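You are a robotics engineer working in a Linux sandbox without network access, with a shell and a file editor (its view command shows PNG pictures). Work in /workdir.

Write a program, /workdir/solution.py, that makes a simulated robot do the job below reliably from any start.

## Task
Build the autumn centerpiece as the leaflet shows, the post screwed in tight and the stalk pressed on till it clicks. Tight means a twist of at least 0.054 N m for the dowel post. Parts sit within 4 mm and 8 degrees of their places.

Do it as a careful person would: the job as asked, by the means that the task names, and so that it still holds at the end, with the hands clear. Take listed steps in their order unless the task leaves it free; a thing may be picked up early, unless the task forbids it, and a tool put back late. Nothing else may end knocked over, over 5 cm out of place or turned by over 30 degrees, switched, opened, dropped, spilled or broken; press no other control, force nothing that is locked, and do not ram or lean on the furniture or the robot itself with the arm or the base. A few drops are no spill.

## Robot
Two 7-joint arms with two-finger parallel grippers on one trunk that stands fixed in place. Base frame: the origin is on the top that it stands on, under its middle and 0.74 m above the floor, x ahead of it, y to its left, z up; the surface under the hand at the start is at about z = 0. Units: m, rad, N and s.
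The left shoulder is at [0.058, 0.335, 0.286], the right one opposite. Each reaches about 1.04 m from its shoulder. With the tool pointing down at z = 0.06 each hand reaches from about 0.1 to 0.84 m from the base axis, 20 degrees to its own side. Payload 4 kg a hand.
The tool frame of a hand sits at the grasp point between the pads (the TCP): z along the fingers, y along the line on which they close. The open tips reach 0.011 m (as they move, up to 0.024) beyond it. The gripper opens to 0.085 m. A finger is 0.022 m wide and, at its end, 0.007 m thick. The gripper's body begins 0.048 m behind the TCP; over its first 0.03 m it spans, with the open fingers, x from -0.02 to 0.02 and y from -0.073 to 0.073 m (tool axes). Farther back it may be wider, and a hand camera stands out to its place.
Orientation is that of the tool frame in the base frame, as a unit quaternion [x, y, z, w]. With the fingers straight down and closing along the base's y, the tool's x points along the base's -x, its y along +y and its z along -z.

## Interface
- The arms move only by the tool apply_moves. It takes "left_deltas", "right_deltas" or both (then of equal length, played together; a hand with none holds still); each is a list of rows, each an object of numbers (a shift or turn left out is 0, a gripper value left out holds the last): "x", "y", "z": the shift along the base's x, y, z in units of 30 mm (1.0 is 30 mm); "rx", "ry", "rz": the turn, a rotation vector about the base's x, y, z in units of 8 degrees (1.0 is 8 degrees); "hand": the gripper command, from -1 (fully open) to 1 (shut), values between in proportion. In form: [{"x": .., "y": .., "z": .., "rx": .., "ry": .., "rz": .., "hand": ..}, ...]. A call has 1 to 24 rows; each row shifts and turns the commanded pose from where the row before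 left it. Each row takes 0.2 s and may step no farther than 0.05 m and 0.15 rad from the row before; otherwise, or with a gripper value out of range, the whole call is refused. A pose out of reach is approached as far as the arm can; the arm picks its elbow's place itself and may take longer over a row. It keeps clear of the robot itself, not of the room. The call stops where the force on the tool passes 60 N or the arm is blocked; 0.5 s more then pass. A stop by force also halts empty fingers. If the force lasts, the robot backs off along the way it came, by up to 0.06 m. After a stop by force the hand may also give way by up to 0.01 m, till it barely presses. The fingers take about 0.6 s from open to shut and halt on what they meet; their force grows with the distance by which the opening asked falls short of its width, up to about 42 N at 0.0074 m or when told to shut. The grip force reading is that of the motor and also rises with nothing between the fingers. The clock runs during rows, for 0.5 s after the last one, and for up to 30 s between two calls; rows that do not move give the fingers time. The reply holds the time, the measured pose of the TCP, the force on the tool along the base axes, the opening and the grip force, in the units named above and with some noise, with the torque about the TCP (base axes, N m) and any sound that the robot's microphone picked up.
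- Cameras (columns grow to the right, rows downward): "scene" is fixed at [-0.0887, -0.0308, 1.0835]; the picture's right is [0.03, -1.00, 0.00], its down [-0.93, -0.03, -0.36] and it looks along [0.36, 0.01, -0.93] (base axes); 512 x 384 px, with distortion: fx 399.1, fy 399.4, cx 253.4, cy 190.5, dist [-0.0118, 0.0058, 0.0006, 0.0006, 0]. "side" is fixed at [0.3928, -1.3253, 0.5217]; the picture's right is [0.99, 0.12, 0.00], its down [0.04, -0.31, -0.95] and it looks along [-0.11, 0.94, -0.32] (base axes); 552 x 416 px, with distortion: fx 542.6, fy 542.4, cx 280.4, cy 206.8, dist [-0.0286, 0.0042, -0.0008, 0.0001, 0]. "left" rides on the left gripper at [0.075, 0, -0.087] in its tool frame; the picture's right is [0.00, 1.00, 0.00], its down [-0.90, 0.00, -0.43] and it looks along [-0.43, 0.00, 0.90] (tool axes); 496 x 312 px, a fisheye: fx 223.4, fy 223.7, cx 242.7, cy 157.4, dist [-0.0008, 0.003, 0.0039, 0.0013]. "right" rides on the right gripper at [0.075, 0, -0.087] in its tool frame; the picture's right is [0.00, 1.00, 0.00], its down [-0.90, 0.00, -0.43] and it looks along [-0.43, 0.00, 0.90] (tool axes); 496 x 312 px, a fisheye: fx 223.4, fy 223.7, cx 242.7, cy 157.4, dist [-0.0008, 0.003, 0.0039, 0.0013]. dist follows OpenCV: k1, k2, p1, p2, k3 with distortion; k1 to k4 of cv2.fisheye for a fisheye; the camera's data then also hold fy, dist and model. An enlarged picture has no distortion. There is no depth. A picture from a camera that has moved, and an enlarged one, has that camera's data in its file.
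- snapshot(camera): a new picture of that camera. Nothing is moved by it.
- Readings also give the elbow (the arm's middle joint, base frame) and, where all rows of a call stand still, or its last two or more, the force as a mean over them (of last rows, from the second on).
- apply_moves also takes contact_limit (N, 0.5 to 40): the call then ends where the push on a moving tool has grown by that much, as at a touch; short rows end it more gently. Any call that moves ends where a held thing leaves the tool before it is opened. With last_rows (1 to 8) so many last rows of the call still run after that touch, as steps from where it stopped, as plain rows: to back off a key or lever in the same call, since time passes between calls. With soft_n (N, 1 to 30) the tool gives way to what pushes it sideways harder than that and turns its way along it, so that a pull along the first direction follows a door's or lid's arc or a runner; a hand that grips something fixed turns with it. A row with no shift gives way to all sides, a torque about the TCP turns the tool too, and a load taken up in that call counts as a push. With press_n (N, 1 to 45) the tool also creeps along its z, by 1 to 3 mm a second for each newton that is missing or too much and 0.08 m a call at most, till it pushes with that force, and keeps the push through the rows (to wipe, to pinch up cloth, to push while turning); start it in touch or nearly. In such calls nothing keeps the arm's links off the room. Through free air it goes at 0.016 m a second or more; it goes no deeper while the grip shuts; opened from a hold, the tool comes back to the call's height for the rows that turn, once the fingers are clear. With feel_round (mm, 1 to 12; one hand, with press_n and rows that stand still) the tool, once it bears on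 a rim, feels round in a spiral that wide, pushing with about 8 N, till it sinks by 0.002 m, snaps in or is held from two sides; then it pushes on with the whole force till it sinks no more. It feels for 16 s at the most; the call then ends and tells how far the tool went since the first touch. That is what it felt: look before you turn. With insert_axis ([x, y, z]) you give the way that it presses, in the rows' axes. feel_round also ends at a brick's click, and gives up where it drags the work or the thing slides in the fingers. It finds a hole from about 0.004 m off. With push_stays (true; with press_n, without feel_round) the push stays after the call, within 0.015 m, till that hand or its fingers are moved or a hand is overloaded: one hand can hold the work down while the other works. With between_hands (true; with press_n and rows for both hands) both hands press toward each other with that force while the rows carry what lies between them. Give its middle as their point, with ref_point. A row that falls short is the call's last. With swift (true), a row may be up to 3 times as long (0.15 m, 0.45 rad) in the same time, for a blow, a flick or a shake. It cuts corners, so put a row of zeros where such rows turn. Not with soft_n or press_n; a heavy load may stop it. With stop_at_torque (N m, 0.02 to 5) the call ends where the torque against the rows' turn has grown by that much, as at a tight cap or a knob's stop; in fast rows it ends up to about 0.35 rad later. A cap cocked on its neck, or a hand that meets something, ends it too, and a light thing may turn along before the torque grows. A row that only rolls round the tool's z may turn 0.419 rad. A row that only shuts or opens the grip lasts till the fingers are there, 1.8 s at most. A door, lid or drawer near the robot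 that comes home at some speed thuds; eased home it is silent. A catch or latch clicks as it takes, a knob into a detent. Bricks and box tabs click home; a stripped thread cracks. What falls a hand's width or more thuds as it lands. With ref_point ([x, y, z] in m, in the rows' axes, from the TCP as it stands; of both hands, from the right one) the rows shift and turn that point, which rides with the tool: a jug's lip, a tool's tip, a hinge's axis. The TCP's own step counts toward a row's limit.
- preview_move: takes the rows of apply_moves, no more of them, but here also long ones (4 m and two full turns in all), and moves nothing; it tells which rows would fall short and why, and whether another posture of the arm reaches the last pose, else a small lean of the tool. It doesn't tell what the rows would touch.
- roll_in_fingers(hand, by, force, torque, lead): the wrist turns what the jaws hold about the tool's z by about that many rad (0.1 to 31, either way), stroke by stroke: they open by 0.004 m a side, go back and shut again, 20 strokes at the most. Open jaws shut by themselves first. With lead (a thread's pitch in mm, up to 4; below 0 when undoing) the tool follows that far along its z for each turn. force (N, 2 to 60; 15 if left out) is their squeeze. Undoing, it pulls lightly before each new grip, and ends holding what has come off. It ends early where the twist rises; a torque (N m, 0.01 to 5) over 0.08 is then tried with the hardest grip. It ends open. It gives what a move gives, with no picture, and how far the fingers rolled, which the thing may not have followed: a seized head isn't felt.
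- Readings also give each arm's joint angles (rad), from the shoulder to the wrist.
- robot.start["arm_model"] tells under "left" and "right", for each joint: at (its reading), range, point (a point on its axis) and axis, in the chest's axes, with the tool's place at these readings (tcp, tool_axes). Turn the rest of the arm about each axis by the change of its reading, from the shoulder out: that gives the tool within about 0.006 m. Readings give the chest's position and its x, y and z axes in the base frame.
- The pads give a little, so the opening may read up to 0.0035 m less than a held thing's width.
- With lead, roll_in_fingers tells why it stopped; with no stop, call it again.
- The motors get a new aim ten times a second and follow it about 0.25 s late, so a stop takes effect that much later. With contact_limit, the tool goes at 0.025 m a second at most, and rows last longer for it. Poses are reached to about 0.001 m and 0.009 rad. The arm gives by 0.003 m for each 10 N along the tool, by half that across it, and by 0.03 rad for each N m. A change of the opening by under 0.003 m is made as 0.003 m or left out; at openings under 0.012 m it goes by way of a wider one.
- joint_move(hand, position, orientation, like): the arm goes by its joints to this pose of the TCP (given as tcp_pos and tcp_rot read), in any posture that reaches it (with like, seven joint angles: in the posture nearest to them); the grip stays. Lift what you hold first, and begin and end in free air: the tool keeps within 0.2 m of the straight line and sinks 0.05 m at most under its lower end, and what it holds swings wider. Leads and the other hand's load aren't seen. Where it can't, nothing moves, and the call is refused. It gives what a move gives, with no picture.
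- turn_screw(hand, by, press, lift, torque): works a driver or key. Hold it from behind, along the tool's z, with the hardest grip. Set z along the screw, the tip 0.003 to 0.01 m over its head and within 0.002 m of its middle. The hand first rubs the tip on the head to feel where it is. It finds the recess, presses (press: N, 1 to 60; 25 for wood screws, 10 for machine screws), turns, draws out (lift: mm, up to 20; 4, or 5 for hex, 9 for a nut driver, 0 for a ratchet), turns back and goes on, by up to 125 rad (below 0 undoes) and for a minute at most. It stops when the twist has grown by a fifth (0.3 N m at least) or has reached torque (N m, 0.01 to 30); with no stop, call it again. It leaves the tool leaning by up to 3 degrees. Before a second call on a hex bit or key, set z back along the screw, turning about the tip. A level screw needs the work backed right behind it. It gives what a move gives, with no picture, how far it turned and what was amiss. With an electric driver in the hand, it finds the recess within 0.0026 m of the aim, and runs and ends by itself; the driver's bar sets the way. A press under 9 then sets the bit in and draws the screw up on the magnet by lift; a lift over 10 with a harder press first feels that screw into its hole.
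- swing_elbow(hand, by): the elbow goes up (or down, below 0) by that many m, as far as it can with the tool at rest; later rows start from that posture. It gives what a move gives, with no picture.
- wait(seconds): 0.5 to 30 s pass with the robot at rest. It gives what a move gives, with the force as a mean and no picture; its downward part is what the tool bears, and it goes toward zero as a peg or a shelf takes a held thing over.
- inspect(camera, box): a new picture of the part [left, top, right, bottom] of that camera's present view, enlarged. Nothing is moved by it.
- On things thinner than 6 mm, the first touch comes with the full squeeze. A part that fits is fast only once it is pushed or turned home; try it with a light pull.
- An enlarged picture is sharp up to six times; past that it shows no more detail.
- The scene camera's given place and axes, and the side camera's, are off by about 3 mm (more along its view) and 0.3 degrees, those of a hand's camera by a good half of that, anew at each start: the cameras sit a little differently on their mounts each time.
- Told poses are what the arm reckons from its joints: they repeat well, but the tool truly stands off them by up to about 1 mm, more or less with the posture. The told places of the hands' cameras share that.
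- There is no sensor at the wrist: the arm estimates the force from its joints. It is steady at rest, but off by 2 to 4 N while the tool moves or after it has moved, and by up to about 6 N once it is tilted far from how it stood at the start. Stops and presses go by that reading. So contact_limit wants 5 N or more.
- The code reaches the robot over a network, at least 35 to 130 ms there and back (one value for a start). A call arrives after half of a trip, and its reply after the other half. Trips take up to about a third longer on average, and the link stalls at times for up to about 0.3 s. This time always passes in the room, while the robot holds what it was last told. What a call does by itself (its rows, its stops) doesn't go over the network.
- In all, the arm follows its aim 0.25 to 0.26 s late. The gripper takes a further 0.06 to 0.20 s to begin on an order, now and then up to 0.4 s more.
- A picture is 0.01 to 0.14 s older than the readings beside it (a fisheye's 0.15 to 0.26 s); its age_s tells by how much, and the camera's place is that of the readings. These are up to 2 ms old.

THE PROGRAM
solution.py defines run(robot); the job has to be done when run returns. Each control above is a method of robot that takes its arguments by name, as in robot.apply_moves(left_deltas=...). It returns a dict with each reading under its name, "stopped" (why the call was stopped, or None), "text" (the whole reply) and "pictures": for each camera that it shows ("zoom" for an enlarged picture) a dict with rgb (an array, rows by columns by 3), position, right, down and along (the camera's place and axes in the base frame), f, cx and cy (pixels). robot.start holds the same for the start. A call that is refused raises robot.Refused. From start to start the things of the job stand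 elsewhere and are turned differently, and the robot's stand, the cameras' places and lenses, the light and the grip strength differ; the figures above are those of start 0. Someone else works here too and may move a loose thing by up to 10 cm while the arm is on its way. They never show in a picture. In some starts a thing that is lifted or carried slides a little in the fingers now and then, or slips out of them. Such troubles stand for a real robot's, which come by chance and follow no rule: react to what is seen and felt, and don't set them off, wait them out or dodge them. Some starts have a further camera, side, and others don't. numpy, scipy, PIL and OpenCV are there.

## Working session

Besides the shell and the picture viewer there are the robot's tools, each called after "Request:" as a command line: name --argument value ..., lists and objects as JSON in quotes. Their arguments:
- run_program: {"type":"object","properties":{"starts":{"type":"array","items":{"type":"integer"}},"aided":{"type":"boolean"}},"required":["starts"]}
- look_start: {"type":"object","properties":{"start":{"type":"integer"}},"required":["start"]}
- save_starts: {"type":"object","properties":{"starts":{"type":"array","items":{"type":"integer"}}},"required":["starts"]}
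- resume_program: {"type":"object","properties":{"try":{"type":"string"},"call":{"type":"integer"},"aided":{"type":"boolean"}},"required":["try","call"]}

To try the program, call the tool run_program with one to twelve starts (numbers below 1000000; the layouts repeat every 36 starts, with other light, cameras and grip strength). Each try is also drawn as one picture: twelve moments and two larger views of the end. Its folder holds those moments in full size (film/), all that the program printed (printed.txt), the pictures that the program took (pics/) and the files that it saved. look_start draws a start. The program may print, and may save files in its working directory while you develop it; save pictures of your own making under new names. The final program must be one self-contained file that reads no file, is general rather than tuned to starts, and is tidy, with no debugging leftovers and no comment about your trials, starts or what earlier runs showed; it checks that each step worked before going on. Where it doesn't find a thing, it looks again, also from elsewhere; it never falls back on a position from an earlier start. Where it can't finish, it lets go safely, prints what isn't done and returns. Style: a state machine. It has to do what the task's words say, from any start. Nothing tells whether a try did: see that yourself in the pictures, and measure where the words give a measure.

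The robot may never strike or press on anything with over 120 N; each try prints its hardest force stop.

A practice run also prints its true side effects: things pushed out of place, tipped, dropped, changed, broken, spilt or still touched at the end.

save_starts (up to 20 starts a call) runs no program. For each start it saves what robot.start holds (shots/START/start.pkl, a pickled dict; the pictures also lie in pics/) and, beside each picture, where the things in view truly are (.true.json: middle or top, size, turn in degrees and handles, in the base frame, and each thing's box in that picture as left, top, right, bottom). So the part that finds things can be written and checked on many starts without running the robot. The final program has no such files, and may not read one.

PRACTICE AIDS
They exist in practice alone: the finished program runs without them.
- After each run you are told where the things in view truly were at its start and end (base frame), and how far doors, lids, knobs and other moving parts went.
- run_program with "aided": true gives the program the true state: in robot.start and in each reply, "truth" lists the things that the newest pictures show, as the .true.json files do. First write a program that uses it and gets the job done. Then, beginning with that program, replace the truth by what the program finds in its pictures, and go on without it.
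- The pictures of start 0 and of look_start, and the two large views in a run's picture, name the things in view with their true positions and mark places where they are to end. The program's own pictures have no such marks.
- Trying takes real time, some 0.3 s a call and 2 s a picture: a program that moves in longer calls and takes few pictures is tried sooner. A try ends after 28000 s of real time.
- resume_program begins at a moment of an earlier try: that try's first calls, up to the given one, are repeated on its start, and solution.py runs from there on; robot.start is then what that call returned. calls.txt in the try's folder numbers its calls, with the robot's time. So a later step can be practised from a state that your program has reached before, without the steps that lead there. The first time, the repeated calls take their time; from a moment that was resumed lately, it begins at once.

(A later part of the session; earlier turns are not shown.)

```bash
cd /workdir; python3 dev/sum.py 028; ls runs/028_start81; grep -n -E "60 N|passed|by force" runs/028_start81/log.txt | cut -c1-220
```

```text
# 58 1479 END 0 real 1908
    orange | carry: dropped on purpose; ~pumpkin x2; grasp: has moved; locate: is not where it was
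    lilac | carry: dropped on purpose; ~pumpkin
    holder right | carry: dropped on purpose; ~holder
    dahlia left | carry: dropped on purpose; ~dahlia
# 59 1674 END 0 real 2057
    large leaf | carry: dropped on purpose; ~leaf; grasp: STOP: touch x6
    cone right | carry: dropped on purpose; ~cone
    holder right | carry: dropped on purpose; ~holder
# 72 1326 END 0 real 1820
    post | carry: dropped on purpose; ~post x2
    stalk | carry: dropped on purpose
# 73 1648 END 0 real 2120
    orange | locate: the left arm fell short by 0.097 m
    cream | carry: dropped on purpose; ~pumpkin
    cone left | carry: dropped on purpose; ~cone
    cone right | ~cone x8
    dahlia left | carry: dropped on purpose; ~dahlia x2; carry: cannot be brought to its place in thi
    dahlia right | carry: dropped on purpose; ~dahlia x2
    candle left | carry: dropped on purpose; ~candle
    candle right | ~candle x8
# 74 1336 END 0 real 1904
    stalk | carry: dropped on purpose; ~cone
    cone right | carry: dropped on purpose; ~cone
    candle right | carry: dropped on purpose; ~candle
# 75 1333 END 0 real 1849
    orange | ~pumpkin; grasp: has moved; locate: is not where it was
    stalk | carry: dropped on purpose
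# 76 1887 END 0 real 2412
    orange | carry: STOP: the held thing left the tool; ~pumpkin
    small leaf | carry: dropped on purpose; ~leaf x3; drag: lay where it could not be gripped; locate: is not where it was; grasp: the fingers missed the small leaf
    cone left | carry: dropped on purpose; ~cone; ~dahlia
    cone right | ~cone x9
    holder right | carry: dropped on purpose; ~holder
    dahlia left | ~dahlia
    dahlia right | carry: dropped on purpose; ~dahlia x2
# 77 1259 END 0 real 1754
    cream | carry: dropped on purpose; ~pumpkin
    candle right | carry: dropped on purpose; ~candle
# 78 1396 END 0 real 1885
    orange | carry: dropped on purpose; ~pumpkin
    stalk | grasp: STOP: touch
    cone right | carry: dropped on purpose; ~cone x5
    dahlia middle | carry: dropped on purpose; ~dahlia
# 79 1251 END 0 real 1697
    lilac | carry: dropped on purpose; ~pumpkin
# 80 1689 END 0 real 2149
    large leaf | carry: dropped on purpose; ~leaf; grasp: the fingers missed the large leaf
    cream | carry: dropped on purpose; ~pumpkin
    stalk | carry: dropped on purpose; insert: has turned in the fingers x2; carry: cannot be brought to its place in thi
    dahlia left | carry: dropped on purpose; ~dahlia
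    candle right | carry: dropped on purpose; ~candle
# 81 1958 END 0 real 2890
    small leaf | carry: dropped on purpose; ~leaf x2; drag: lay where it could not be gripped x2
    cone left | carry: dropped on purpose; ~cone
    cone right | ~cone x21; check: does not sit; grasp: has moved; grasp: STOP: touch; insert: has turned in the fingers; carry: cannot be brought to its place in thi
calls.txt
film
film.png
log.txt
pics
printed.txt
rec.pkl
solution.py
76:  484     apply_moves #229 stopped in row 1 (left hand): the force on the tool passed its limit at 60 N (the readings are from after the  stops so far: 1, the hardest at 60 N F [ 1.3 -2.3  5.3] z 31.5
77:  486     apply_moves #230 stopped in row 1 (left hand): touch stops so far: 1, the hardest at 60 N F [ 1.6 -1.7  2.0] z 31.0
78:  487     apply_moves #231  stops so far: 1, the hardest at 60 N F [-0.1 -1.0 -0.5] z 30.9
81:  488     wait #232  stops so far: 1, the hardest at 60 N F [-0.1 -1.0 -0.4] z 31.0
82:  490     apply_moves #233  stops so far: 1, the hardest at 60 N F [ 2.1 -1.2 -1.7] z 46.1
84:  494     apply_moves #236  stops so far: 1, the hardest at 60 N F [ 1.9 -4.3  1.1] z 136.3
86:  496     apply_moves #238  stops so far: 1, the hardest at 60 N F [ 1.6  0.9 -0.8] z 136.4
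88:  504     apply_moves #242  stops so far: 1, the hardest at 60 N F [ 2.9 -3.1 -0.2] z 223.0
89:  507     apply_moves #243  stops so far: 1, the hardest at 60 N F [ 2.9 -2.8  1.4] z 269.0
91:  511     apply_moves #246  stops so far: 1, the hardest at 60 N F [-1.8 -1.6  0.5] z 198.0
92:  514     apply_moves #247  stops so far: 1, the hardest at 60 N F [-0.7 -1.3 -1.6] z 154.9
93:  517     apply_moves #248  stops so far: 1, the hardest at 60 N F [ 0.0 -1.8 -1.3] z 191.5
94:  520     apply_moves #249  stops so far: 1, the hardest at 60 N F [-0.8 -0.8 -0.9] z 56.6
95:  522     apply_moves #251  stops so far: 1, the hardest at 60 N F [-1.6 -2.7  0.2] z 38.7
96:  524     apply_moves #252  stops so far: 1, the hardest at 60 N F [-1.2 -2.4  1.0] z 24.9
97:  525     apply_moves #253  stops so far: 1, the hardest at 60 N F [-1.1 -2.3  1.3] z 24.9
98:  526     apply_moves #254  stops so far: 1, the hardest at 60 N F [-2.2 -1.1  0.0] z 60.2
100:  530     apply_moves #258  stops so far: 1, the hardest at 60 N F [-3.0 -0.1 -1.2] z 213.6
101:  533     apply_moves #259  stops so far: 1, the hardest at 60 N F [-1.8 -0.7 -0.1] z 206.7
102:  536     apply_moves #262  stops so far: 1, the hardest at 60 N F [-0.8 -2.1 -0.7] z 206.8
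105:  538     apply_moves #266  stops so far: 1, the hardest at 60 N F [-0.3 -1.6 -0.3] z 199.3
106:  539     apply_moves #267  stops so far: 1, the hardest at 60 N F [-0.1 -1.6 -0.2] z 199.4
109:  541     apply_moves #269  stops so far: 1, the hardest at 60 N F [-0.3 -1.3 -0.4] z 195.5
110:  544     apply_moves #270  stops so far: 1, the hardest at 60 N F [ 0.2 -4.4 -0.7] z 176.2
112:  548     apply_moves #271  stops so far: 1, the hardest at 60 N F [ 2.8 -2.8  0.8] z 112.9
113:  549     apply_moves #272  stops so far: 1, the hardest at 60 N F [ 1.8 -3.3  0.0] z 107.3
115:  550     apply_moves #273  stops so far: 1, the hardest at 60 N F [-0.6 -1.5 -1.4] z 107.5
116:  552     apply_moves #274  stops so far: 1, the hardest at 60 N F [-1.3 -3.4 -2.3] z 188.9
119:  555     apply_moves #277  stops so far: 1, the hardest at 60 N F [ 0.1  0.3 -0.3] z 163.9
120:  558     apply_moves #278  stops so far: 1, the hardest at 60 N F [ 0.5 -0.1 -1.5] z 141.5
121:  562     apply_moves #280  stops so far: 1, the hardest at 60 N F [ 0.9 -1.1 -0.4] z 127.7
122:  567     apply_moves #283  stops so far: 1, the hardest at 60 N F [-0.9 -0.7 -0.2] z 127.0
125:  576     apply_moves #289  stops so far: 1, the hardest at 60 N F [ 2.3 -1.5  2.1] z 64.5
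126:  578     apply_moves #291  stops so far: 1, the hardest at 60 N F [ 0.7 -0.3  1.2] z 42.7
127:  579     apply_moves #292  stops so far: 1, the hardest at 60 N F [-0.3  0.4  1.8] z 28.1
128:  580     apply_moves #293  stops so far: 1, the hardest at 60 N F [-0.5 -0.1  2.2] z 23.9
129:  581     apply_moves #294  stops so far: 1, the hardest at 60 N F [0.2 0.0 1.6] z 24.5
130:  583     apply_moves #295  stops so far: 1, the hardest at 60 N F [ 0.1  0.6 -0.7] z 59.2
132:  589     apply_moves #300  stops so far: 1, the hardest at 60 N F [-1.1 -1.6 -2.4] z 91.8
133:  591     apply_moves #301  stops so far: 1, the hardest at 60 N F [-0.2 -2.0 -1.9] z 149.5
134:  594     apply_moves #302  stops so far: 1, the hardest at 60 N F [-1.8 -3.0 -1.1] z 204.2
135:  597     apply_moves #305  stops so far: 1, the hardest at 60 N F [-1.2 -0.9 -1.5] z 203.9
138:  601     apply_moves #309  stops so far: 1, the hardest at 60 N F [-0.9 -1.9 -0.1] z 204.3
139:  602     apply_moves #310  stops so far: 1, the hardest at 60 N F [-1.4 -1.6  0.2] z 198.3
142:  604     apply_moves #312  stops so far: 1, the hardest at 60 N F [-1.8 -2.2  0.8] z 193.6
143:  607     apply_moves #313  stops so far: 1, the hardest at 60 N F [-1.0 -2.4  1.2] z 175.6
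145:  610     apply_moves #314  stops so far: 1, the hardest at 60 N F [-0.4 -1.3  0.0] z 115.8
146:  612     apply_moves #315  stops so far: 1, the hardest at 60 N F [-0.5 -1.1 -0.1] z 112.2
148:  613     apply_moves #316  stops so far: 1, the hardest at 60 N F [-0.5 -1.0  0.4] z 112.2
149:  615     apply_moves #317  stops so far: 1, the hardest at 60 N F [-1.0 -2.3 -1.1] z 189.2
152:  618     apply_moves #319  stops so far: 1, the hardest at 60 N F [-1.2  0.7 -0.1] z 205.8
153:  621     apply_moves #320  stops so far: 1, the hardest at 60 N F [-0.7  0.2 -0.7] z 238.9
154:  624     apply_moves #321  stops so far: 1, the hardest at 60 N F [ 0.8 -0.2  0.0] z 270.0
155:  627     apply_moves #323  stops so far: 1, the hardest at 60 N F [1.5 1.3 0.4] z 195.9
156:  629     apply_moves #324  stops so far: 1, the hardest at 60 N F [1.4 0.6 0.4] z 131.5
157:  632     apply_moves #326  stops so far: 1, the hardest at 60 N F [-0.3  0.1  1.4] z 131.0
160:  640     apply_moves #331  stops so far: 1, the hardest at 60 N F [ 2.2 -1.9  2.3] z 66.6
161:  642     apply_moves #333  stops so far: 1, the hardest at 60 N F [ 3.4 -1.4  2.2] z 51.0
162:  643     apply_moves #334  stops so far: 1, the hardest at 60 N F [ 2.1 -0.1  0.6] z 36.8
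163:  644     apply_moves #335  stops so far: 1, the hardest at 60 N F [ 2.7 -0.7  0.0] z 33.7
164:  645     apply_moves #336  stops so far: 1, the hardest at 60 N F [ 2.5 -0.6  0.0] z 33.8
165:  647     apply_moves #337  stops so far: 1, the hardest at 60 N F [ 1.2 -0.9 -1.9] z 68.9
167:  651     apply_moves #341  stops so far: 1, the hardest at 60 N F [ 2.3 -0.4  0.5] z 155.4
168:  653     apply_moves #342  stops so far: 1, the hardest at 60 N F [ 2.3 -2.3  3.8] z 203.7
169:  656     apply_moves #345  stops so far: 1, the hardest at 60 N F [ 3.3 -3.0  0.3] z 204.2
172:  660     apply_moves #349  stops so far: 1, the hardest at 60 N F [ 1.1 -0.1  1.9] z 201.5
173:  661     apply_moves #350  stops so far: 1, the hardest at 60 N F [ 2.2 -2.5  1.3] z 198.3
176:  663     apply_moves #352  stops so far: 1, the hardest at 60 N F [ 1.6 -2.3  1.6] z 194.0
177:  666     apply_moves #353  stops so far: 1, the hardest at 60 N F [ 2.9 -1.9  1.3] z 175.6
179:  668     apply_moves #354  stops so far: 1, the hardest at 60 N F [ 1.7 -1.6  1.5] z 151.4
180:  669     apply_moves #355  stops so far: 1, the hardest at 60 N F [ 3.4 -1.0  2.8] z 147.5
182:  670     apply_moves #356  stops so far: 1, the hardest at 60 N F [ 2.9 -1.0  2.6] z 147.4
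183:  672     apply_moves #357  stops so far: 1, the hardest at 60 N F [ 3.0 -1.1 -2.2] z 186.2
186:  675     apply_moves #359  stops so far: 1, the hardest at 60 N F [ 3.1 -2.6  0.4] z 258.1
187:  678     apply_moves #360  stops so far: 1, the hardest at 60 N F [ 3.1 -2.2  0.7] z 270.6
188:  681     apply_moves #362  stops so far: 1, the hardest at 60 N F [-0.8 -1.8 -1.9] z 194.2
189:  683     apply_moves #363  stops so far: 1, the hardest at 60 N F [-1.2 -1.0  0.9] z 119.2
190:  686     apply_moves #365  stops so far: 1, the hardest at 60 N F [-0.5 -0.7 -0.7] z 119.3
193:  694     apply_moves #370  stops so far: 1, the hardest at 60 N F [-1.8 -1.6  0.2] z 121.8
194:  697     apply_moves #371  stops so far: 1, the hardest at 60 N F [-1.5 -0.1 -0.3] z 73.8
195:  701     apply_moves #373  stops so far: 1, the hardest at 60 N F [-1.6 -0.3  1.7] z 56.6
196:  703     apply_moves #375  stops so far: 1, the hardest at 60 N F [-1.1 -0.8  1.6] z 41.0
197:  704     apply_moves #376  stops so far: 1, the hardest at 60 N F [-1.3 -1.4  1.1] z 27.3
198:  705     apply_moves #377  stops so far: 1, the hardest at 60 N F [-1.7 -0.7  0.4] z 26.2
199:  706     apply_moves #378  stops so far: 1, the hardest at 60 N F [-1.7 -0.8  1.0] z 26.3
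200:  708     apply_moves #379  stops so far: 1, the hardest at 60 N F [ 0.0 -2.0 -0.6] z 61.3
202:  714     apply_moves #384  stops so far: 1, the hardest at 60 N F [ 0.7 -1.4  1.4] z 170.5
203:  718     apply_moves #385  stops so far: 1, the hardest at 60 N F [ 0.6 -0.3  1.6] z 199.7
204:  720     apply_moves #388  stops so far: 1, the hardest at 60 N F [ 0.8 -0.3  2.6] z 199.2
207:  724     apply_moves #392  stops so far: 1, the hardest at 60 N F [ 0.6 -0.8  2.5] z 196.5
208:  725     apply_moves #393  stops so far: 1, the hardest at 60 N F [ 1.1 -1.0  2.7] z 194.3
211:  726     apply_moves #395  stops so far: 1, the hardest at 60 N F [ 0.6 -1.5  3.2] z 190.5
212:  730     apply_moves #396  stops so far: 1, the hardest at 60 N F [ 2.4 -3.8  4.6] z 172.3
215:  732     apply_moves #397  heard: snap|stops so far: 1, the hardest at 60 N F [ 4.5 -7.3 22.0] z 163.5
216:  734     apply_moves #398  stops so far: 1, the hardest at 60 N F [ 1.2 -0.1  1.9] z 163.5
217:  736     apply_moves #399  stops so far: 1, the hardest at 60 N F [ 0.7 -1.4  0.7] z 281.4
219:  740     apply_moves #401  stops so far: 1, the hardest at 60 N F [-0.2 -0.6  1.4] z 170.5
220:  742     apply_moves #402  stops so far: 1, the hardest at 60 N F [-2.3 -0.7 -0.2] z 171.1
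221:  745     apply_moves #404  stops so far: 1, the hardest at 60 N F [-0.7 -1.4  0.2] z 171.0
224:  753     apply_moves #409  stops so far: 1, the hardest at 60 N F [-0.9 -1.0 -0.4] z 140.0
225:  757     apply_moves #410  stops so far: 1, the hardest at 60 N F [-0.9 -4.3 -0.6] z 104.8
226:  759     apply_moves #412  stops so far: 1, the hardest at 60 N F [-1.4 -1.9 -0.8] z 69.0
227:  760     apply_moves #413  stops so far: 1, the hardest at 60 N F [-2.2 -1.7  0.1] z 54.1
228:  762     apply_moves #414  stops so far: 1, the hardest at 60 N F [-1.6 -1.8 -1.2] z 54.9
229:  764     apply_moves #415  stops so far: 1, the hardest at 60 N F [-1.2 -1.3 -2.3] z 89.7
231:  771     apply_moves #419  stops so far: 1, the hardest at 60 N F [-0.8 -1.5  0.7] z 98.7
232:  774     apply_moves #420  stops so far: 1, the hardest at 60 N F [ 0.2 -1.4  0.5] z 103.6
233:  775     apply_moves #421  stops so far: 1, the hardest at 60 N F [-1.3 -1.9  0.1] z 103.4
234:  777     apply_moves #422  stops so far: 1, the hardest at 60 N F [-1.4 -1.7  0.1] z 103.3
238:  778     wait #423  stops so far: 1, the hardest at 60 N F [-1.3 -1.8  0.0] z 103.3
239:  779     apply_moves #424  stops so far: 1, the hardest at 60 N F [-1.2 -1.8  0.2] z 103.3
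241:  782     apply_moves #425  stops so far: 1, the hardest at 60 N F [-0.8 -0.4  0.0] z 140.3
242:  785     apply_moves #426  stops so far: 1, the hardest at 60 N F [-1.5  0.3  0.0] z 208.5
243:  788     apply_moves #427  stops so far: 1, the hardest at 60 N F [-0.7 -0.7 -0.6] z 270.6
244:  791     apply_moves #429  stops so far: 1, the hardest at 60 N F [ 1.9 -1.1  0.4] z 207.6
245:  793     apply_moves #430  stops so far: 1, the hardest at 60 N F [ 2.6 -1.6  0.3] z 170.1
247:  795     apply_moves #432  stops so far: 1, the hardest at 60 N F [ 0.8 -2.8 -0.8] z 170.3
250:  808     apply_moves #437  stops so far: 1, the hardest at 60 N F [ 1.9 -1.1  1.6] z 103.2
251:  811     apply_moves #439  stops so far: 1, the hardest at 60 N F [ 1.3 -0.9  3.1] z 69.4
252:  812     apply_moves #440  stops so far: 1, the hardest at 60 N F [ 0.2 -1.5  3.4] z 55.2
253:  814     apply_moves #441  stops so far: 1, the hardest at 60 N F [ 0.1 -1.5  3.3] z 55.2
254:  815     apply_moves #442  stops so far: 1, the hardest at 60 N F [ 1.8 -2.6 -0.1] z 90.6
256:  820     apply_moves #446  stops so far: 1, the hardest at 60 N F [ 1.6 -1.5  0.2] z 168.6
257:  823     apply_moves #447  stops so far: 1, the hardest at 60 N F [ 0.9 -0.1  1.6] z 229.7
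< truncated lines 190-396 >
...32     apply_moves #806  stops so far: 1, the hardest at 60 N F [-0.4  1.7 -0.8] z 107.4
589: 1536     apply_moves #808  stops so far: 1, the hardest at 60 N F [ 0.5 -0.9  0.8] z 76.8
590: 1538     apply_moves #810  stops so far: 1, the hardest at 60 N F [ 0.7 -1.4  0.8] z 60.6
591: 1540     apply_moves #811  stops so far: 1, the hardest at 60 N F [-0.3 -1.1  1.3] z 46.2
592: 1542     apply_moves #812  stops so far: 1, the hardest at 60 N F [-0.9 -1.1  1.5] z 46.4
593: 1543     apply_moves #813  stops so far: 1, the hardest at 60 N F [-0.8 -0.2 -1.7] z 81.6
595: 1550     apply_moves #818  stops so far: 1, the hardest at 60 N F [ 0.4 -1.6 -2.1] z 103.3
596: 1552     apply_moves #819  stops so far: 1, the hardest at 60 N F [-0.2 -1.0  0.1] z 96.7
597: 1555     apply_moves #822  stops so far: 1, the hardest at 60 N F [-0.3 -1.7 -0.6] z 96.7
600: 1561     apply_moves #826  stops so far: 1, the hardest at 60 N F [ 0.2 -0.9  0.2] z 84.6
601: 1562     apply_moves #827  stops so far: 1, the hardest at 60 N F [-0.1 -0.8  0.2] z 84.6
604: 1565     apply_moves #829  stops so far: 1, the hardest at 60 N F [ 0.2 -1.1  0.2] z 79.7
605: 1568     apply_moves #830  stops so far: 1, the hardest at 60 N F [-0.2  0.1  0.2] z 61.6
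607: 1569     apply_moves #831  stops so far: 1, the hardest at 60 N F [-0.5 -0.1  5.3] z 58.5
609: 1571     apply_moves #832  stops so far: 1, the hardest at 60 N F [ 0.4 -0.8  0.8] z 58.5
610: 1572     apply_moves #833  stops so far: 1, the hardest at 60 N F [ 0.4 -1.1 -2.4] z 86.3
613: 1576     apply_moves #835  stops so far: 1, the hardest at 60 N F [0.0 0.7 0.0] z 144.8
614: 1578     apply_moves #836  stops so far: 1, the hardest at 60 N F [ 0.7 -0.3 -1.4] z 217.8
615: 1581     apply_moves #837  stops so far: 1, the hardest at 60 N F [-1.5  1.3 -0.1] z 271.0
616: 1585     apply_moves #839  stops so far: 1, the hardest at 60 N F [ 1.7 -1.3  1.0] z 196.8
617: 1588     apply_moves #840  stops so far: 1, the hardest at 60 N F [ 2.3 -0.1  0.1] z 136.1
618: 1590     apply_moves #842  stops so far: 1, the hardest at 60 N F [ 2.1 -0.2  1.5] z 136.3
621: 1601     apply_moves #847  stops so far: 1, the hardest at 60 N F [ 1.5 -0.2  0.5] z 75.9
622: 1603     apply_moves #849  stops so far: 1, the hardest at 60 N F [ 1.8 -1.1  3.6] z 59.6
623: 1605     apply_moves #850  stops so far: 1, the hardest at 60 N F [0.0 0.1 2.3] z 45.9
624: 1606     apply_moves #851  stops so far: 1, the hardest at 60 N F [ 1.5 -0.9  0.7] z 46.1
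625: 1608     apply_moves #852  stops so far: 1, the hardest at 60 N F [ 2.1 -0.3 -2.9] z 81.6
627: 1615     apply_moves #856  stops so far: 1, the hardest at 60 N F [ 1.9  1.4 -2.1] z 80.6
628: 1618     apply_moves #857  stops so far: 1, the hardest at 60 N F [ 1.9  1.5 -2.5] z 102.4
629: 1622     apply_moves #858  stops so far: 1, the hardest at 60 N F [ 2.0 -2.3  1.1] z 95.0
630: 1624     apply_moves #861  stops so far: 1, the hardest at 60 N F [0.8 0.0 0.5] z 95.0
633: 1630     apply_moves #865  stops so far: 1, the hardest at 60 N F [ 0.2 -2.3 -0.4] z 83.6
634: 1631     apply_moves #866  stops so far: 1, the hardest at 60 N F [ 0.2 -2.3 -0.4] z 83.8
637: 1634     apply_moves #868  stops so far: 1, the hardest at 60 N F [ 2.0 -3.2 -0.9] z 79.4
638: 1637     apply_moves #869  stops so far: 1, the hardest at 60 N F [-0.2 -1.2  0.7] z 60.8
640: 1638     apply_moves #870  stops so far: 1, the hardest at 60 N F [ 1.6 -0.6  6.3] z 58.2
642: 1640     apply_moves #871  stops so far: 1, the hardest at 60 N F [ 2.5 -1.6  2.2] z 58.2
643: 1641     apply_moves #872  stops so far: 1, the hardest at 60 N F [ 1.2 -1.2 -2.9] z 86.4
646: 1644     apply_moves #874  stops so far: 1, the hardest at 60 N F [ 3.2 -2.7 -0.5] z 166.2
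647: 1647     apply_moves #875  stops so far: 1, the hardest at 60 N F [ 2.8 -1.4 -1.0] z 234.0
648: 1650     apply_moves #876  stops so far: 1, the hardest at 60 N F [ 2.5 -0.8  0.4] z 270.0
649: 1654     apply_moves #878  stops so far: 1, the hardest at 60 N F [-0.1 -1.6 -0.3] z 210.3
650: 1657     apply_moves #879  stops so far: 1, the hardest at 60 N F [-0.2 -1.7  0.4] z 168.4
651: 1660     apply_moves #881  stops so far: 1, the hardest at 60 N F [-2.5 -1.4  0.8] z 168.4
654: 1668     apply_moves #886  stops so far: 1, the hardest at 60 N F [0.2 0.9 0.7] z 93.4
655: 1670     apply_moves #888  stops so far: 1, the hardest at 60 N F [0.0 0.8 1.2] z 77.4
656: 1671     apply_moves #889  stops so far: 1, the hardest at 60 N F [-0.6  0.8  0.7] z 61.8
657: 1673     apply_moves #890  stops so far: 1, the hardest at 60 N F [-0.7  0.5  1.1] z 62.0
658: 1674     apply_moves #891  stops so far: 1, the hardest at 60 N F [ 0.6 -1.7 -2.2] z 97.0
660: 1680     apply_moves #895  stops so far: 1, the hardest at 60 N F [-1.2 -1.9  0.3] z 146.2
661: 1683     apply_moves #896  stops so far: 1, the hardest at 60 N F [-1.6 -1.7 -0.7] z 144.7
662: 1686     apply_moves #897  stops so far: 1, the hardest at 60 N F [-0.8 -2.3 -1.3] z 114.2
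663: 1689     apply_moves #900  stops so far: 1, the hardest at 60 N F [ 0.4 -0.5  0.1] z 114.3
666: 1696     apply_moves #905  stops so far: 1, the hardest at 60 N F [ 0.2 -1.3 -0.2] z 108.1
667: 1697     apply_moves #906  stops so far: 1, the hardest at 60 N F [ 0.1 -1.2  0.1] z 108.1
670: 1699     apply_moves #908  stops so far: 1, the hardest at 60 N F [-0.5 -0.7 -0.5] z 104.1
671: 1702     apply_moves #909  stops so far: 1, the hardest at 60 N F [ 0.4 -1.3 -0.6] z 84.5
673: 1703     apply_moves #910  stops so far: 1, the hardest at 60 N F [-0.4 -1.3 -1.1] z 81.2
674: 1705     apply_moves #911  stops so far: 1, the hardest at 60 N F [-1.5 -1.5  6.9] z 77.0
676: 1706     apply_moves #912  stops so far: 1, the hardest at 60 N F [-0.8 -0.9 -0.9] z 77.0
677: 1707     apply_moves #913  stops so far: 1, the hardest at 60 N F [-1.3 -0.4 -1.8] z 104.2
680: 1711     apply_moves #915  stops so far: 1, the hardest at 60 N F [-1.0  1.0 -1.6] z 160.7
681: 1714     apply_moves #916  stops so far: 1, the hardest at 60 N F [-0.3  0.7 -0.2] z 222.4
682: 1717     apply_moves #917  stops so far: 1, the hardest at 60 N F [-0.1  0.6 -1.6] z 270.1
683: 1720     apply_moves #919  stops so far: 1, the hardest at 60 N F [ 0.0 -0.6  1.0] z 217.0
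684: 1723     apply_moves #920  stops so far: 1, the hardest at 60 N F [-0.4  0.9  0.7] z 174.9
685: 1726     apply_moves #922  stops so far: 1, the hardest at 60 N F [-0.6 -2.0 -0.1] z 175.0
688: 1734     apply_moves #927  stops so far: 1, the hardest at 60 N F [2.0 1.4 1.5] z 104.4
689: 1736     apply_moves #929  stops so far: 1, the hardest at 60 N F [1.0 0.4 3.2] z 87.2
690: 1737     apply_moves #930  stops so far: 1, the hardest at 60 N F [ 1.6 -0.9  0.9] z 73.6
691: 1738     apply_moves #931  stops so far: 1, the hardest at 60 N F [ 1.7 -0.9  1.1] z 73.8
692: 1740     apply_moves #932  stops so far: 1, the hardest at 60 N F [ 3.2  0.8 -2.3] z 108.9
694: 1746     apply_moves #936  stops so far: 1, the hardest at 60 N F [ 1.9 -1.8  0.4] z 119.4
695: 1749     apply_moves #937  stops so far: 1, the hardest at 60 N F [ 2.9 -1.5  0.1] z 115.1
696: 1752     apply_moves #940  stops so far: 1, the hardest at 60 N F [ 1.6 -1.2 -0.1] z 168.2
699: 1758     apply_moves #944  stops so far: 1, the hardest at 60 N F [ 1.4 -1.0 -0.6] z 108.7
700: 1759     apply_moves #945  stops so far: 1, the hardest at 60 N F [ 1.3 -1.0 -0.6] z 108.8
703: 1761     apply_moves #947  stops so far: 1, the hardest at 60 N F [ 1.0 -1.3  0.8] z 104.2
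704: 1764     apply_moves #948 stopped in row 12 (left hand): touch stops so far: 1, the hardest at 60 N F [ 1.2 -1.8  2.2] z 94.1
707: 1766     apply_moves #950  stops so far: 1, the hardest at 60 N F [ 1.4 -0.4 -2.5] z 102.3
708: 1767     apply_moves #951  stops so far: 1, the hardest at 60 N F [ 0.9 -1.7 -0.9] z 104.7
709: 1769     apply_moves #952 stopped in row 9 (left hand): touch stops so far: 1, the hardest at 60 N F [ 0.9 -2.0  3.5] z 95.6
712: 1771     apply_moves #954  stops so far: 1, the hardest at 60 N F [ 0.8 -1.2 -1.1] z 103.7
713: 1772     apply_moves #955  stops so far: 1, the hardest at 60 N F [ 0.6 -2.3 -0.3] z 106.3
714: 1775     apply_moves #956  stops so far: 1, the hardest at 60 N F [ 1.8 -1.5 -0.8] z 86.5
716: 1776     apply_moves #957  stops so far: 1, the hardest at 60 N F [ 2.5 -1.6  0.9] z 83.4
717: 1777     apply_moves #958  stops so far: 1, the hardest at 60 N F [ 1.3 -0.3  3.4] z 80.0
719: 1779     apply_moves #959  stops so far: 1, the hardest at 60 N F [ 2.1 -2.1 -1.2] z 79.9
720: 1780     apply_moves #960  stops so far: 1, the hardest at 60 N F [ 2.9 -0.7 -0.4] z 106.2
723: 1784     apply_moves #962  stops so far: 1, the hardest at 60 N F [ 2.7 -3.4  0.4] z 198.7
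724: 1787     apply_moves #963  stops so far: 1, the hardest at 60 N F [ 1.7 -2.3 -2.3] z 258.9
725: 1790     apply_moves #964  stops so far: 1, the hardest at 60 N F [ 3.3 -3.0  0.4] z 269.7
726: 1793     apply_moves #966  stops so far: 1, the hardest at 60 N F [-0.1 -1.7  1.1] z 207.4
727: 1796     apply_moves #967  stops so far: 1, the hardest at 60 N F [ 0.4 -0.5 -1.4] z 167.5
728: 1799     apply_moves #969  stops so far: 1, the hardest at 60 N F [-1.8 -0.8 -1.1] z 167.6
731: 1807     apply_moves #974  stops so far: 1, the hardest at 60 N F [ 0.6 -0.6  1.4] z 93.9
732: 1809     apply_moves #976  stops so far: 1, the hardest at 60 N F [-0.8 -0.5  2.5] z 77.7
733: 1810     apply_moves #977  stops so far: 1, the hardest at 60 N F [ 0.7 -1.2  1.9] z 63.4
734: 1812     apply_moves #978  stops so far: 1, the hardest at 60 N F [ 0.7 -0.8  1.9] z 63.6
735: 1813     apply_moves #979  stops so far: 1, the hardest at 60 N F [ 1.2 -0.8 -1.5] z 98.4
737: 1819     apply_moves #983  stops so far: 1, the hardest at 60 N F [-1.1 -1.1 -0.8] z 114.4
738: 1822     apply_moves #984  stops so far: 1, the hardest at 60 N F [-0.1 -2.4 -2.0] z 119.2
739: 1826     apply_moves #985  stops so far: 1, the hardest at 60 N F [-2.1 -0.8 -0.1] z 115.3
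740: 1829     apply_moves #989  stops so far: 1, the hardest at 60 N F [-1.2 -1.0 -1.5] z 116.1
743: 1836     apply_moves #994  stops so far: 1, the hardest at 60 N F [ 0.2 -1.2  0.2] z 109.0
744: 1837     apply_moves #995  stops so far: 1, the hardest at 60 N F [ 0.2 -1.2  0.1] z 109.1
747: 1839     apply_moves #997  stops so far: 1, the hardest at 60 N F [-1.0 -1.8  0.1] z 104.5
748: 1842     apply_moves #998 stopped in row 13 (right hand): touch stops so far: 1, the hardest at 60 N F [-2.4 -1.2 -0.2] z 92.8
749: 1844     apply_moves #999  stops so far: 1, the hardest at 60 N F [-3.5 -0.6 -0.6] z 86.6
751: 1845     apply_moves #1000  stops so far: 1, the hardest at 60 N F [-2.1 -0.3 -0.6] z 82.3
752: 1847     apply_moves #1001  stops so far: 1, the hardest at 60 N F [-3.8 -1.3  9.7] z 78.6
754: 1848     apply_moves #1002  stops so far: 1, the hardest at 60 N F [-1.7 -0.1 -0.2] z 78.6
755: 1849     apply_moves #1003  stops so far: 1, the hardest at 60 N F [ 0.0 -1.8 -1.6] z 104.9
758: 1853     apply_moves #1006  stops so far: 1, the hardest at 60 N F [-1.0  0.0 -1.8] z 231.9
759: 1856     apply_moves #1007  stops so far: 1, the hardest at 60 N F [-0.6  0.2 -0.5] z 203.9
760: 1859     apply_moves #1009  stops so far: 1, the hardest at 60 N F [ 0.2 -1.2 -0.8] z 203.4
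763: 1864     apply_moves #1014  stops so far: 1, the hardest at 60 N F [-0.8 -0.3  0.3] z 145.4
764: 1867     apply_moves #1016  stops so far: 1, the hardest at 60 N F [-0.5 -2.9  0.5] z 114.0
765: 1868     apply_moves #1017  stops so far: 1, the hardest at 60 N F [-0.5 -2.8 -0.1] z 99.7
766: 1869     apply_moves #1018  stops so far: 1, the hardest at 60 N F [-0.5 -2.4  0.3] z 99.9
767: 1871     apply_moves #1019  stops so far: 1, the hardest at 60 N F [-0.2 -0.2 -1.6] z 134.9
769: 1875     apply_moves #1023  stops so far: 1, the hardest at 60 N F [-0.2 -1.2 -2.9] z 161.0
770: 1877     apply_moves #1024  stops so far: 1, the hardest at 60 N F [-0.7 -0.6 -1.5] z 164.0
771: 1880     apply_moves #1027  stops so far: 1, the hardest at 60 N F [ 0.3 -0.3 -0.6] z 193.7
774: 1885     apply_moves #1031  stops so far: 1, the hardest at 60 N F [-0.3 -1.8 -1.5] z 160.8
775: 1886     apply_moves #1032  stops so far: 1, the hardest at 60 N F [ 0.2 -1.7 -0.9] z 158.4
778: 1888     apply_moves #1034  stops so far: 1, the hardest at 60 N F [ 0.2 -0.2 -1.4] z 154.3
779: 1891     apply_moves #1035  stops so far: 1, the hardest at 60 N F [ 0.7 -0.5 -0.4] z 134.9
781: 1892     apply_moves #1036  stops so far: 1, the hardest at 60 N F [ 0.6 -0.6 -0.9] z 130.4
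782: 1894     apply_moves #1037  stops so far: 1, the hardest at 60 N F [-1.6 -0.9 10.0] z 125.8
784: 1895     apply_moves #1038  stops so far: 1, the hardest at 60 N F [-1.0 -1.0 -1.1] z 126.0
785: 1897     apply_moves #1039  stops so far: 1, the hardest at 60 N F [-2.1 -1.5 -3.2] z 168.0
788: 1900     apply_moves #1041  stops so far: 1, the hardest at 60 N F [-0.6 -0.6 -2.4] z 205.6
789: 1903     apply_moves #1042  stops so far: 1, the hardest at 60 N F [-1.4  0.5 -1.5] z 242.0
790: 1905     apply_moves #1043  stops so far: 1, the hardest at 60 N F [ 1.2 -0.5 -1.9] z 268.4
791: 1909     apply_moves #1045  stops so far: 1, the hardest at 60 N F [ 0.7 -0.1  0.3] z 202.9
792: 1912     apply_moves #1047  stops so far: 1, the hardest at 60 N F [-1.1 -1.0 -0.3] z 203.0
795: 1919     apply_moves #1052  stops so far: 1, the hardest at 60 N F [ 2.5 -0.3  1.9] z 145.6
796: 1921     apply_moves #1054  stops so far: 1, the hardest at 60 N F [ 4.3 -1.0  2.7] z 114.5
797: 1922     apply_moves #1055  stops so far: 1, the hardest at 60 N F [ 0.8 -0.8  1.5] z 100.1
798: 1924     apply_moves #1056  stops so far: 1, the hardest at 60 N F [ 0.9 -0.7  1.8] z 100.3
799: 1925     apply_moves #1057  stops so far: 1, the hardest at 60 N F [ 1.2 -2.2 -0.2] z 135.7
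801: 1929     apply_moves #1061  stops so far: 1, the hardest at 60 N F [ 2.5 -0.8 -0.3] z 155.8
802: 1932     apply_moves #1062  stops so far: 1, the hardest at 60 N F [1.6 0.0 0.4] z 164.4
803: 1934     apply_moves #1065  stops so far: 1, the hardest at 60 N F [ 2.5 -1.0  1.3] z 186.3
806: 1940     apply_moves #1070  stops so far: 1, the hardest at 60 N F [ 2.3 -1.8  0.0] z 161.3
807: 1941     apply_moves #1071  stops so far: 1, the hardest at 60 N F [ 2.4 -0.9  2.8] z 157.8
810: 1942     apply_moves #1073  stops so far: 1, the hardest at 60 N F [ 4.2 -1.3  1.2] z 154.9
811: 1946     apply_moves #1074  stops so far: 1, the hardest at 60 N F [ 3.1 -3.4  1.2] z 134.2
813: 1947     apply_moves #1075  stops so far: 1, the hardest at 60 N F [ 1.6 -1.6  4.3] z 131.3
814: 1949     apply_moves #1076  stops so far: 1, the hardest at 60 N F [ 0.8  0.8 11.9] z 126.1
816: 1950     apply_moves #1077  stops so far: 1, the hardest at 60 N F [ 1.9 -0.5  3.3] z 126.1
817: 1952     apply_moves #1078  stops so far: 1, the hardest at 60 N F [ 2.8 -2.4 -0.2] z 168.0
819: 1955     apply_moves #1080  stops so far: 1, the hardest at 60 N F [ 1.8 -0.3  0.4] z 241.3
820: 1958     apply_moves #1081  stops so far: 1, the hardest at 60 N F [ 3.6 -2.7  0.3] z 269.7
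```

```bash
cd /workdir; wc -l src/*.py; python3 dev/sum.py 028 2>&1 | head -60
```

```text
    93 src/a_geo.py
   164 src/b_kit.py
    59 src/c0_colours.py
   328 src/c_vision.py
   236 src/d1_room.py
   310 src/d2_find.py
   280 src/e_arm.py
   247 src/f_plan.py
   625 src/g_job.py
  2342 total
# 58 1479 END 0 real 1908
    orange | carry: dropped on purpose; ~pumpkin x2; grasp: has moved; locate: is not where it was
    lilac | carry: dropped on purpose; ~pumpkin
    holder right | carry: dropped on purpose; ~holder
    dahlia left | carry: dropped on purpose; ~dahlia
# 59 1674 END 0 real 2057
    large leaf | carry: dropped on purpose; ~leaf; grasp: STOP: touch x6
    cone right | carry: dropped on purpose; ~cone
    holder right | carry: dropped on purpose; ~holder
# 72 1326 END 0 real 1820
    post | carry: dropped on purpose; ~post x2
    stalk | carry: dropped on purpose
# 73 1648 END 0 real 2120
    orange | locate: the left arm fell short by 0.097 m
    cream | carry: dropped on purpose; ~pumpkin
    cone left | carry: dropped on purpose; ~cone
    cone right | ~cone x8
    dahlia left | carry: dropped on purpose; ~dahlia x2; carry: cannot be brought to its place in thi
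    dahlia right | carry: dropped on purpose; ~dahlia x2
    candle left | carry: dropped on purpose; ~candle
    candle right | ~candle x8
# 74 1336 END 0 real 1904
    stalk | carry: dropped on purpose; ~cone
    cone right | carry: dropped on purpose; ~cone
    candle right | carry: dropped on purpose; ~candle
# 75 1333 END 0 real 1849
    orange | ~pumpkin; grasp: has moved; locate: is not where it was
    stalk | carry: dropped on purpose
# 76 1887 END 0 real 2412
    orange | carry: STOP: the held thing left the tool; ~pumpkin
    small leaf | carry: dropped on purpose; ~leaf x3; drag: lay where it could not be gripped; locate: is not where it was; grasp: the fingers missed the small leaf
    cone left | carry: dropped on purpose; ~cone; ~dahlia
    cone right | ~cone x9
    holder right | carry: dropped on purpose; ~holder
    dahlia left | ~dahlia
    dahlia right | carry: dropped on purpose; ~dahlia x2
# 77 1259 END 0 real 1754
    cream | carry: dropped on purpose; ~pumpkin
    candle right | carry: dropped on purpose; ~candle
# 78 1396 END 0 real 1885
    orange | carry: dropped on purpose; ~pumpkin
    stalk | grasp: STOP: touch
    cone right | carry: dropped on purpose; ~cone x5
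    dahlia middle | carry: dropped on purpose; ~dahlia
# 79 1251 END 0 real 1697
    lilac | carry: dropped on purpose; ~pumpkin
# 80 1689 END 0 real 2149
    large leaf | carry: dropped on purpose; ~leaf; grasp: the fingers missed the large leaf
    cream | carry: dropped on purpose; ~pumpkin
    stalk | carry: dropped on purpose; insert: has turned in the fingers x2; carry: cannot be brought to its place in thi
    dahlia left | carry: dropped on purpose; ~dahlia
    candle right | carry: dropped on purpose; ~candle
# 81 1958 END 0 real 2890
    small leaf | carry: dropped on purpose; ~leaf x2; drag: lay where it could not be gripped x2
    cone left | carry: dropped on purpose; ~cone
    cone right | ~cone x21; check: does not sit; grasp: has moved; grasp: STOP: touch; insert: has turned in the fingers; carry: cannot be brought to its place in thi
```

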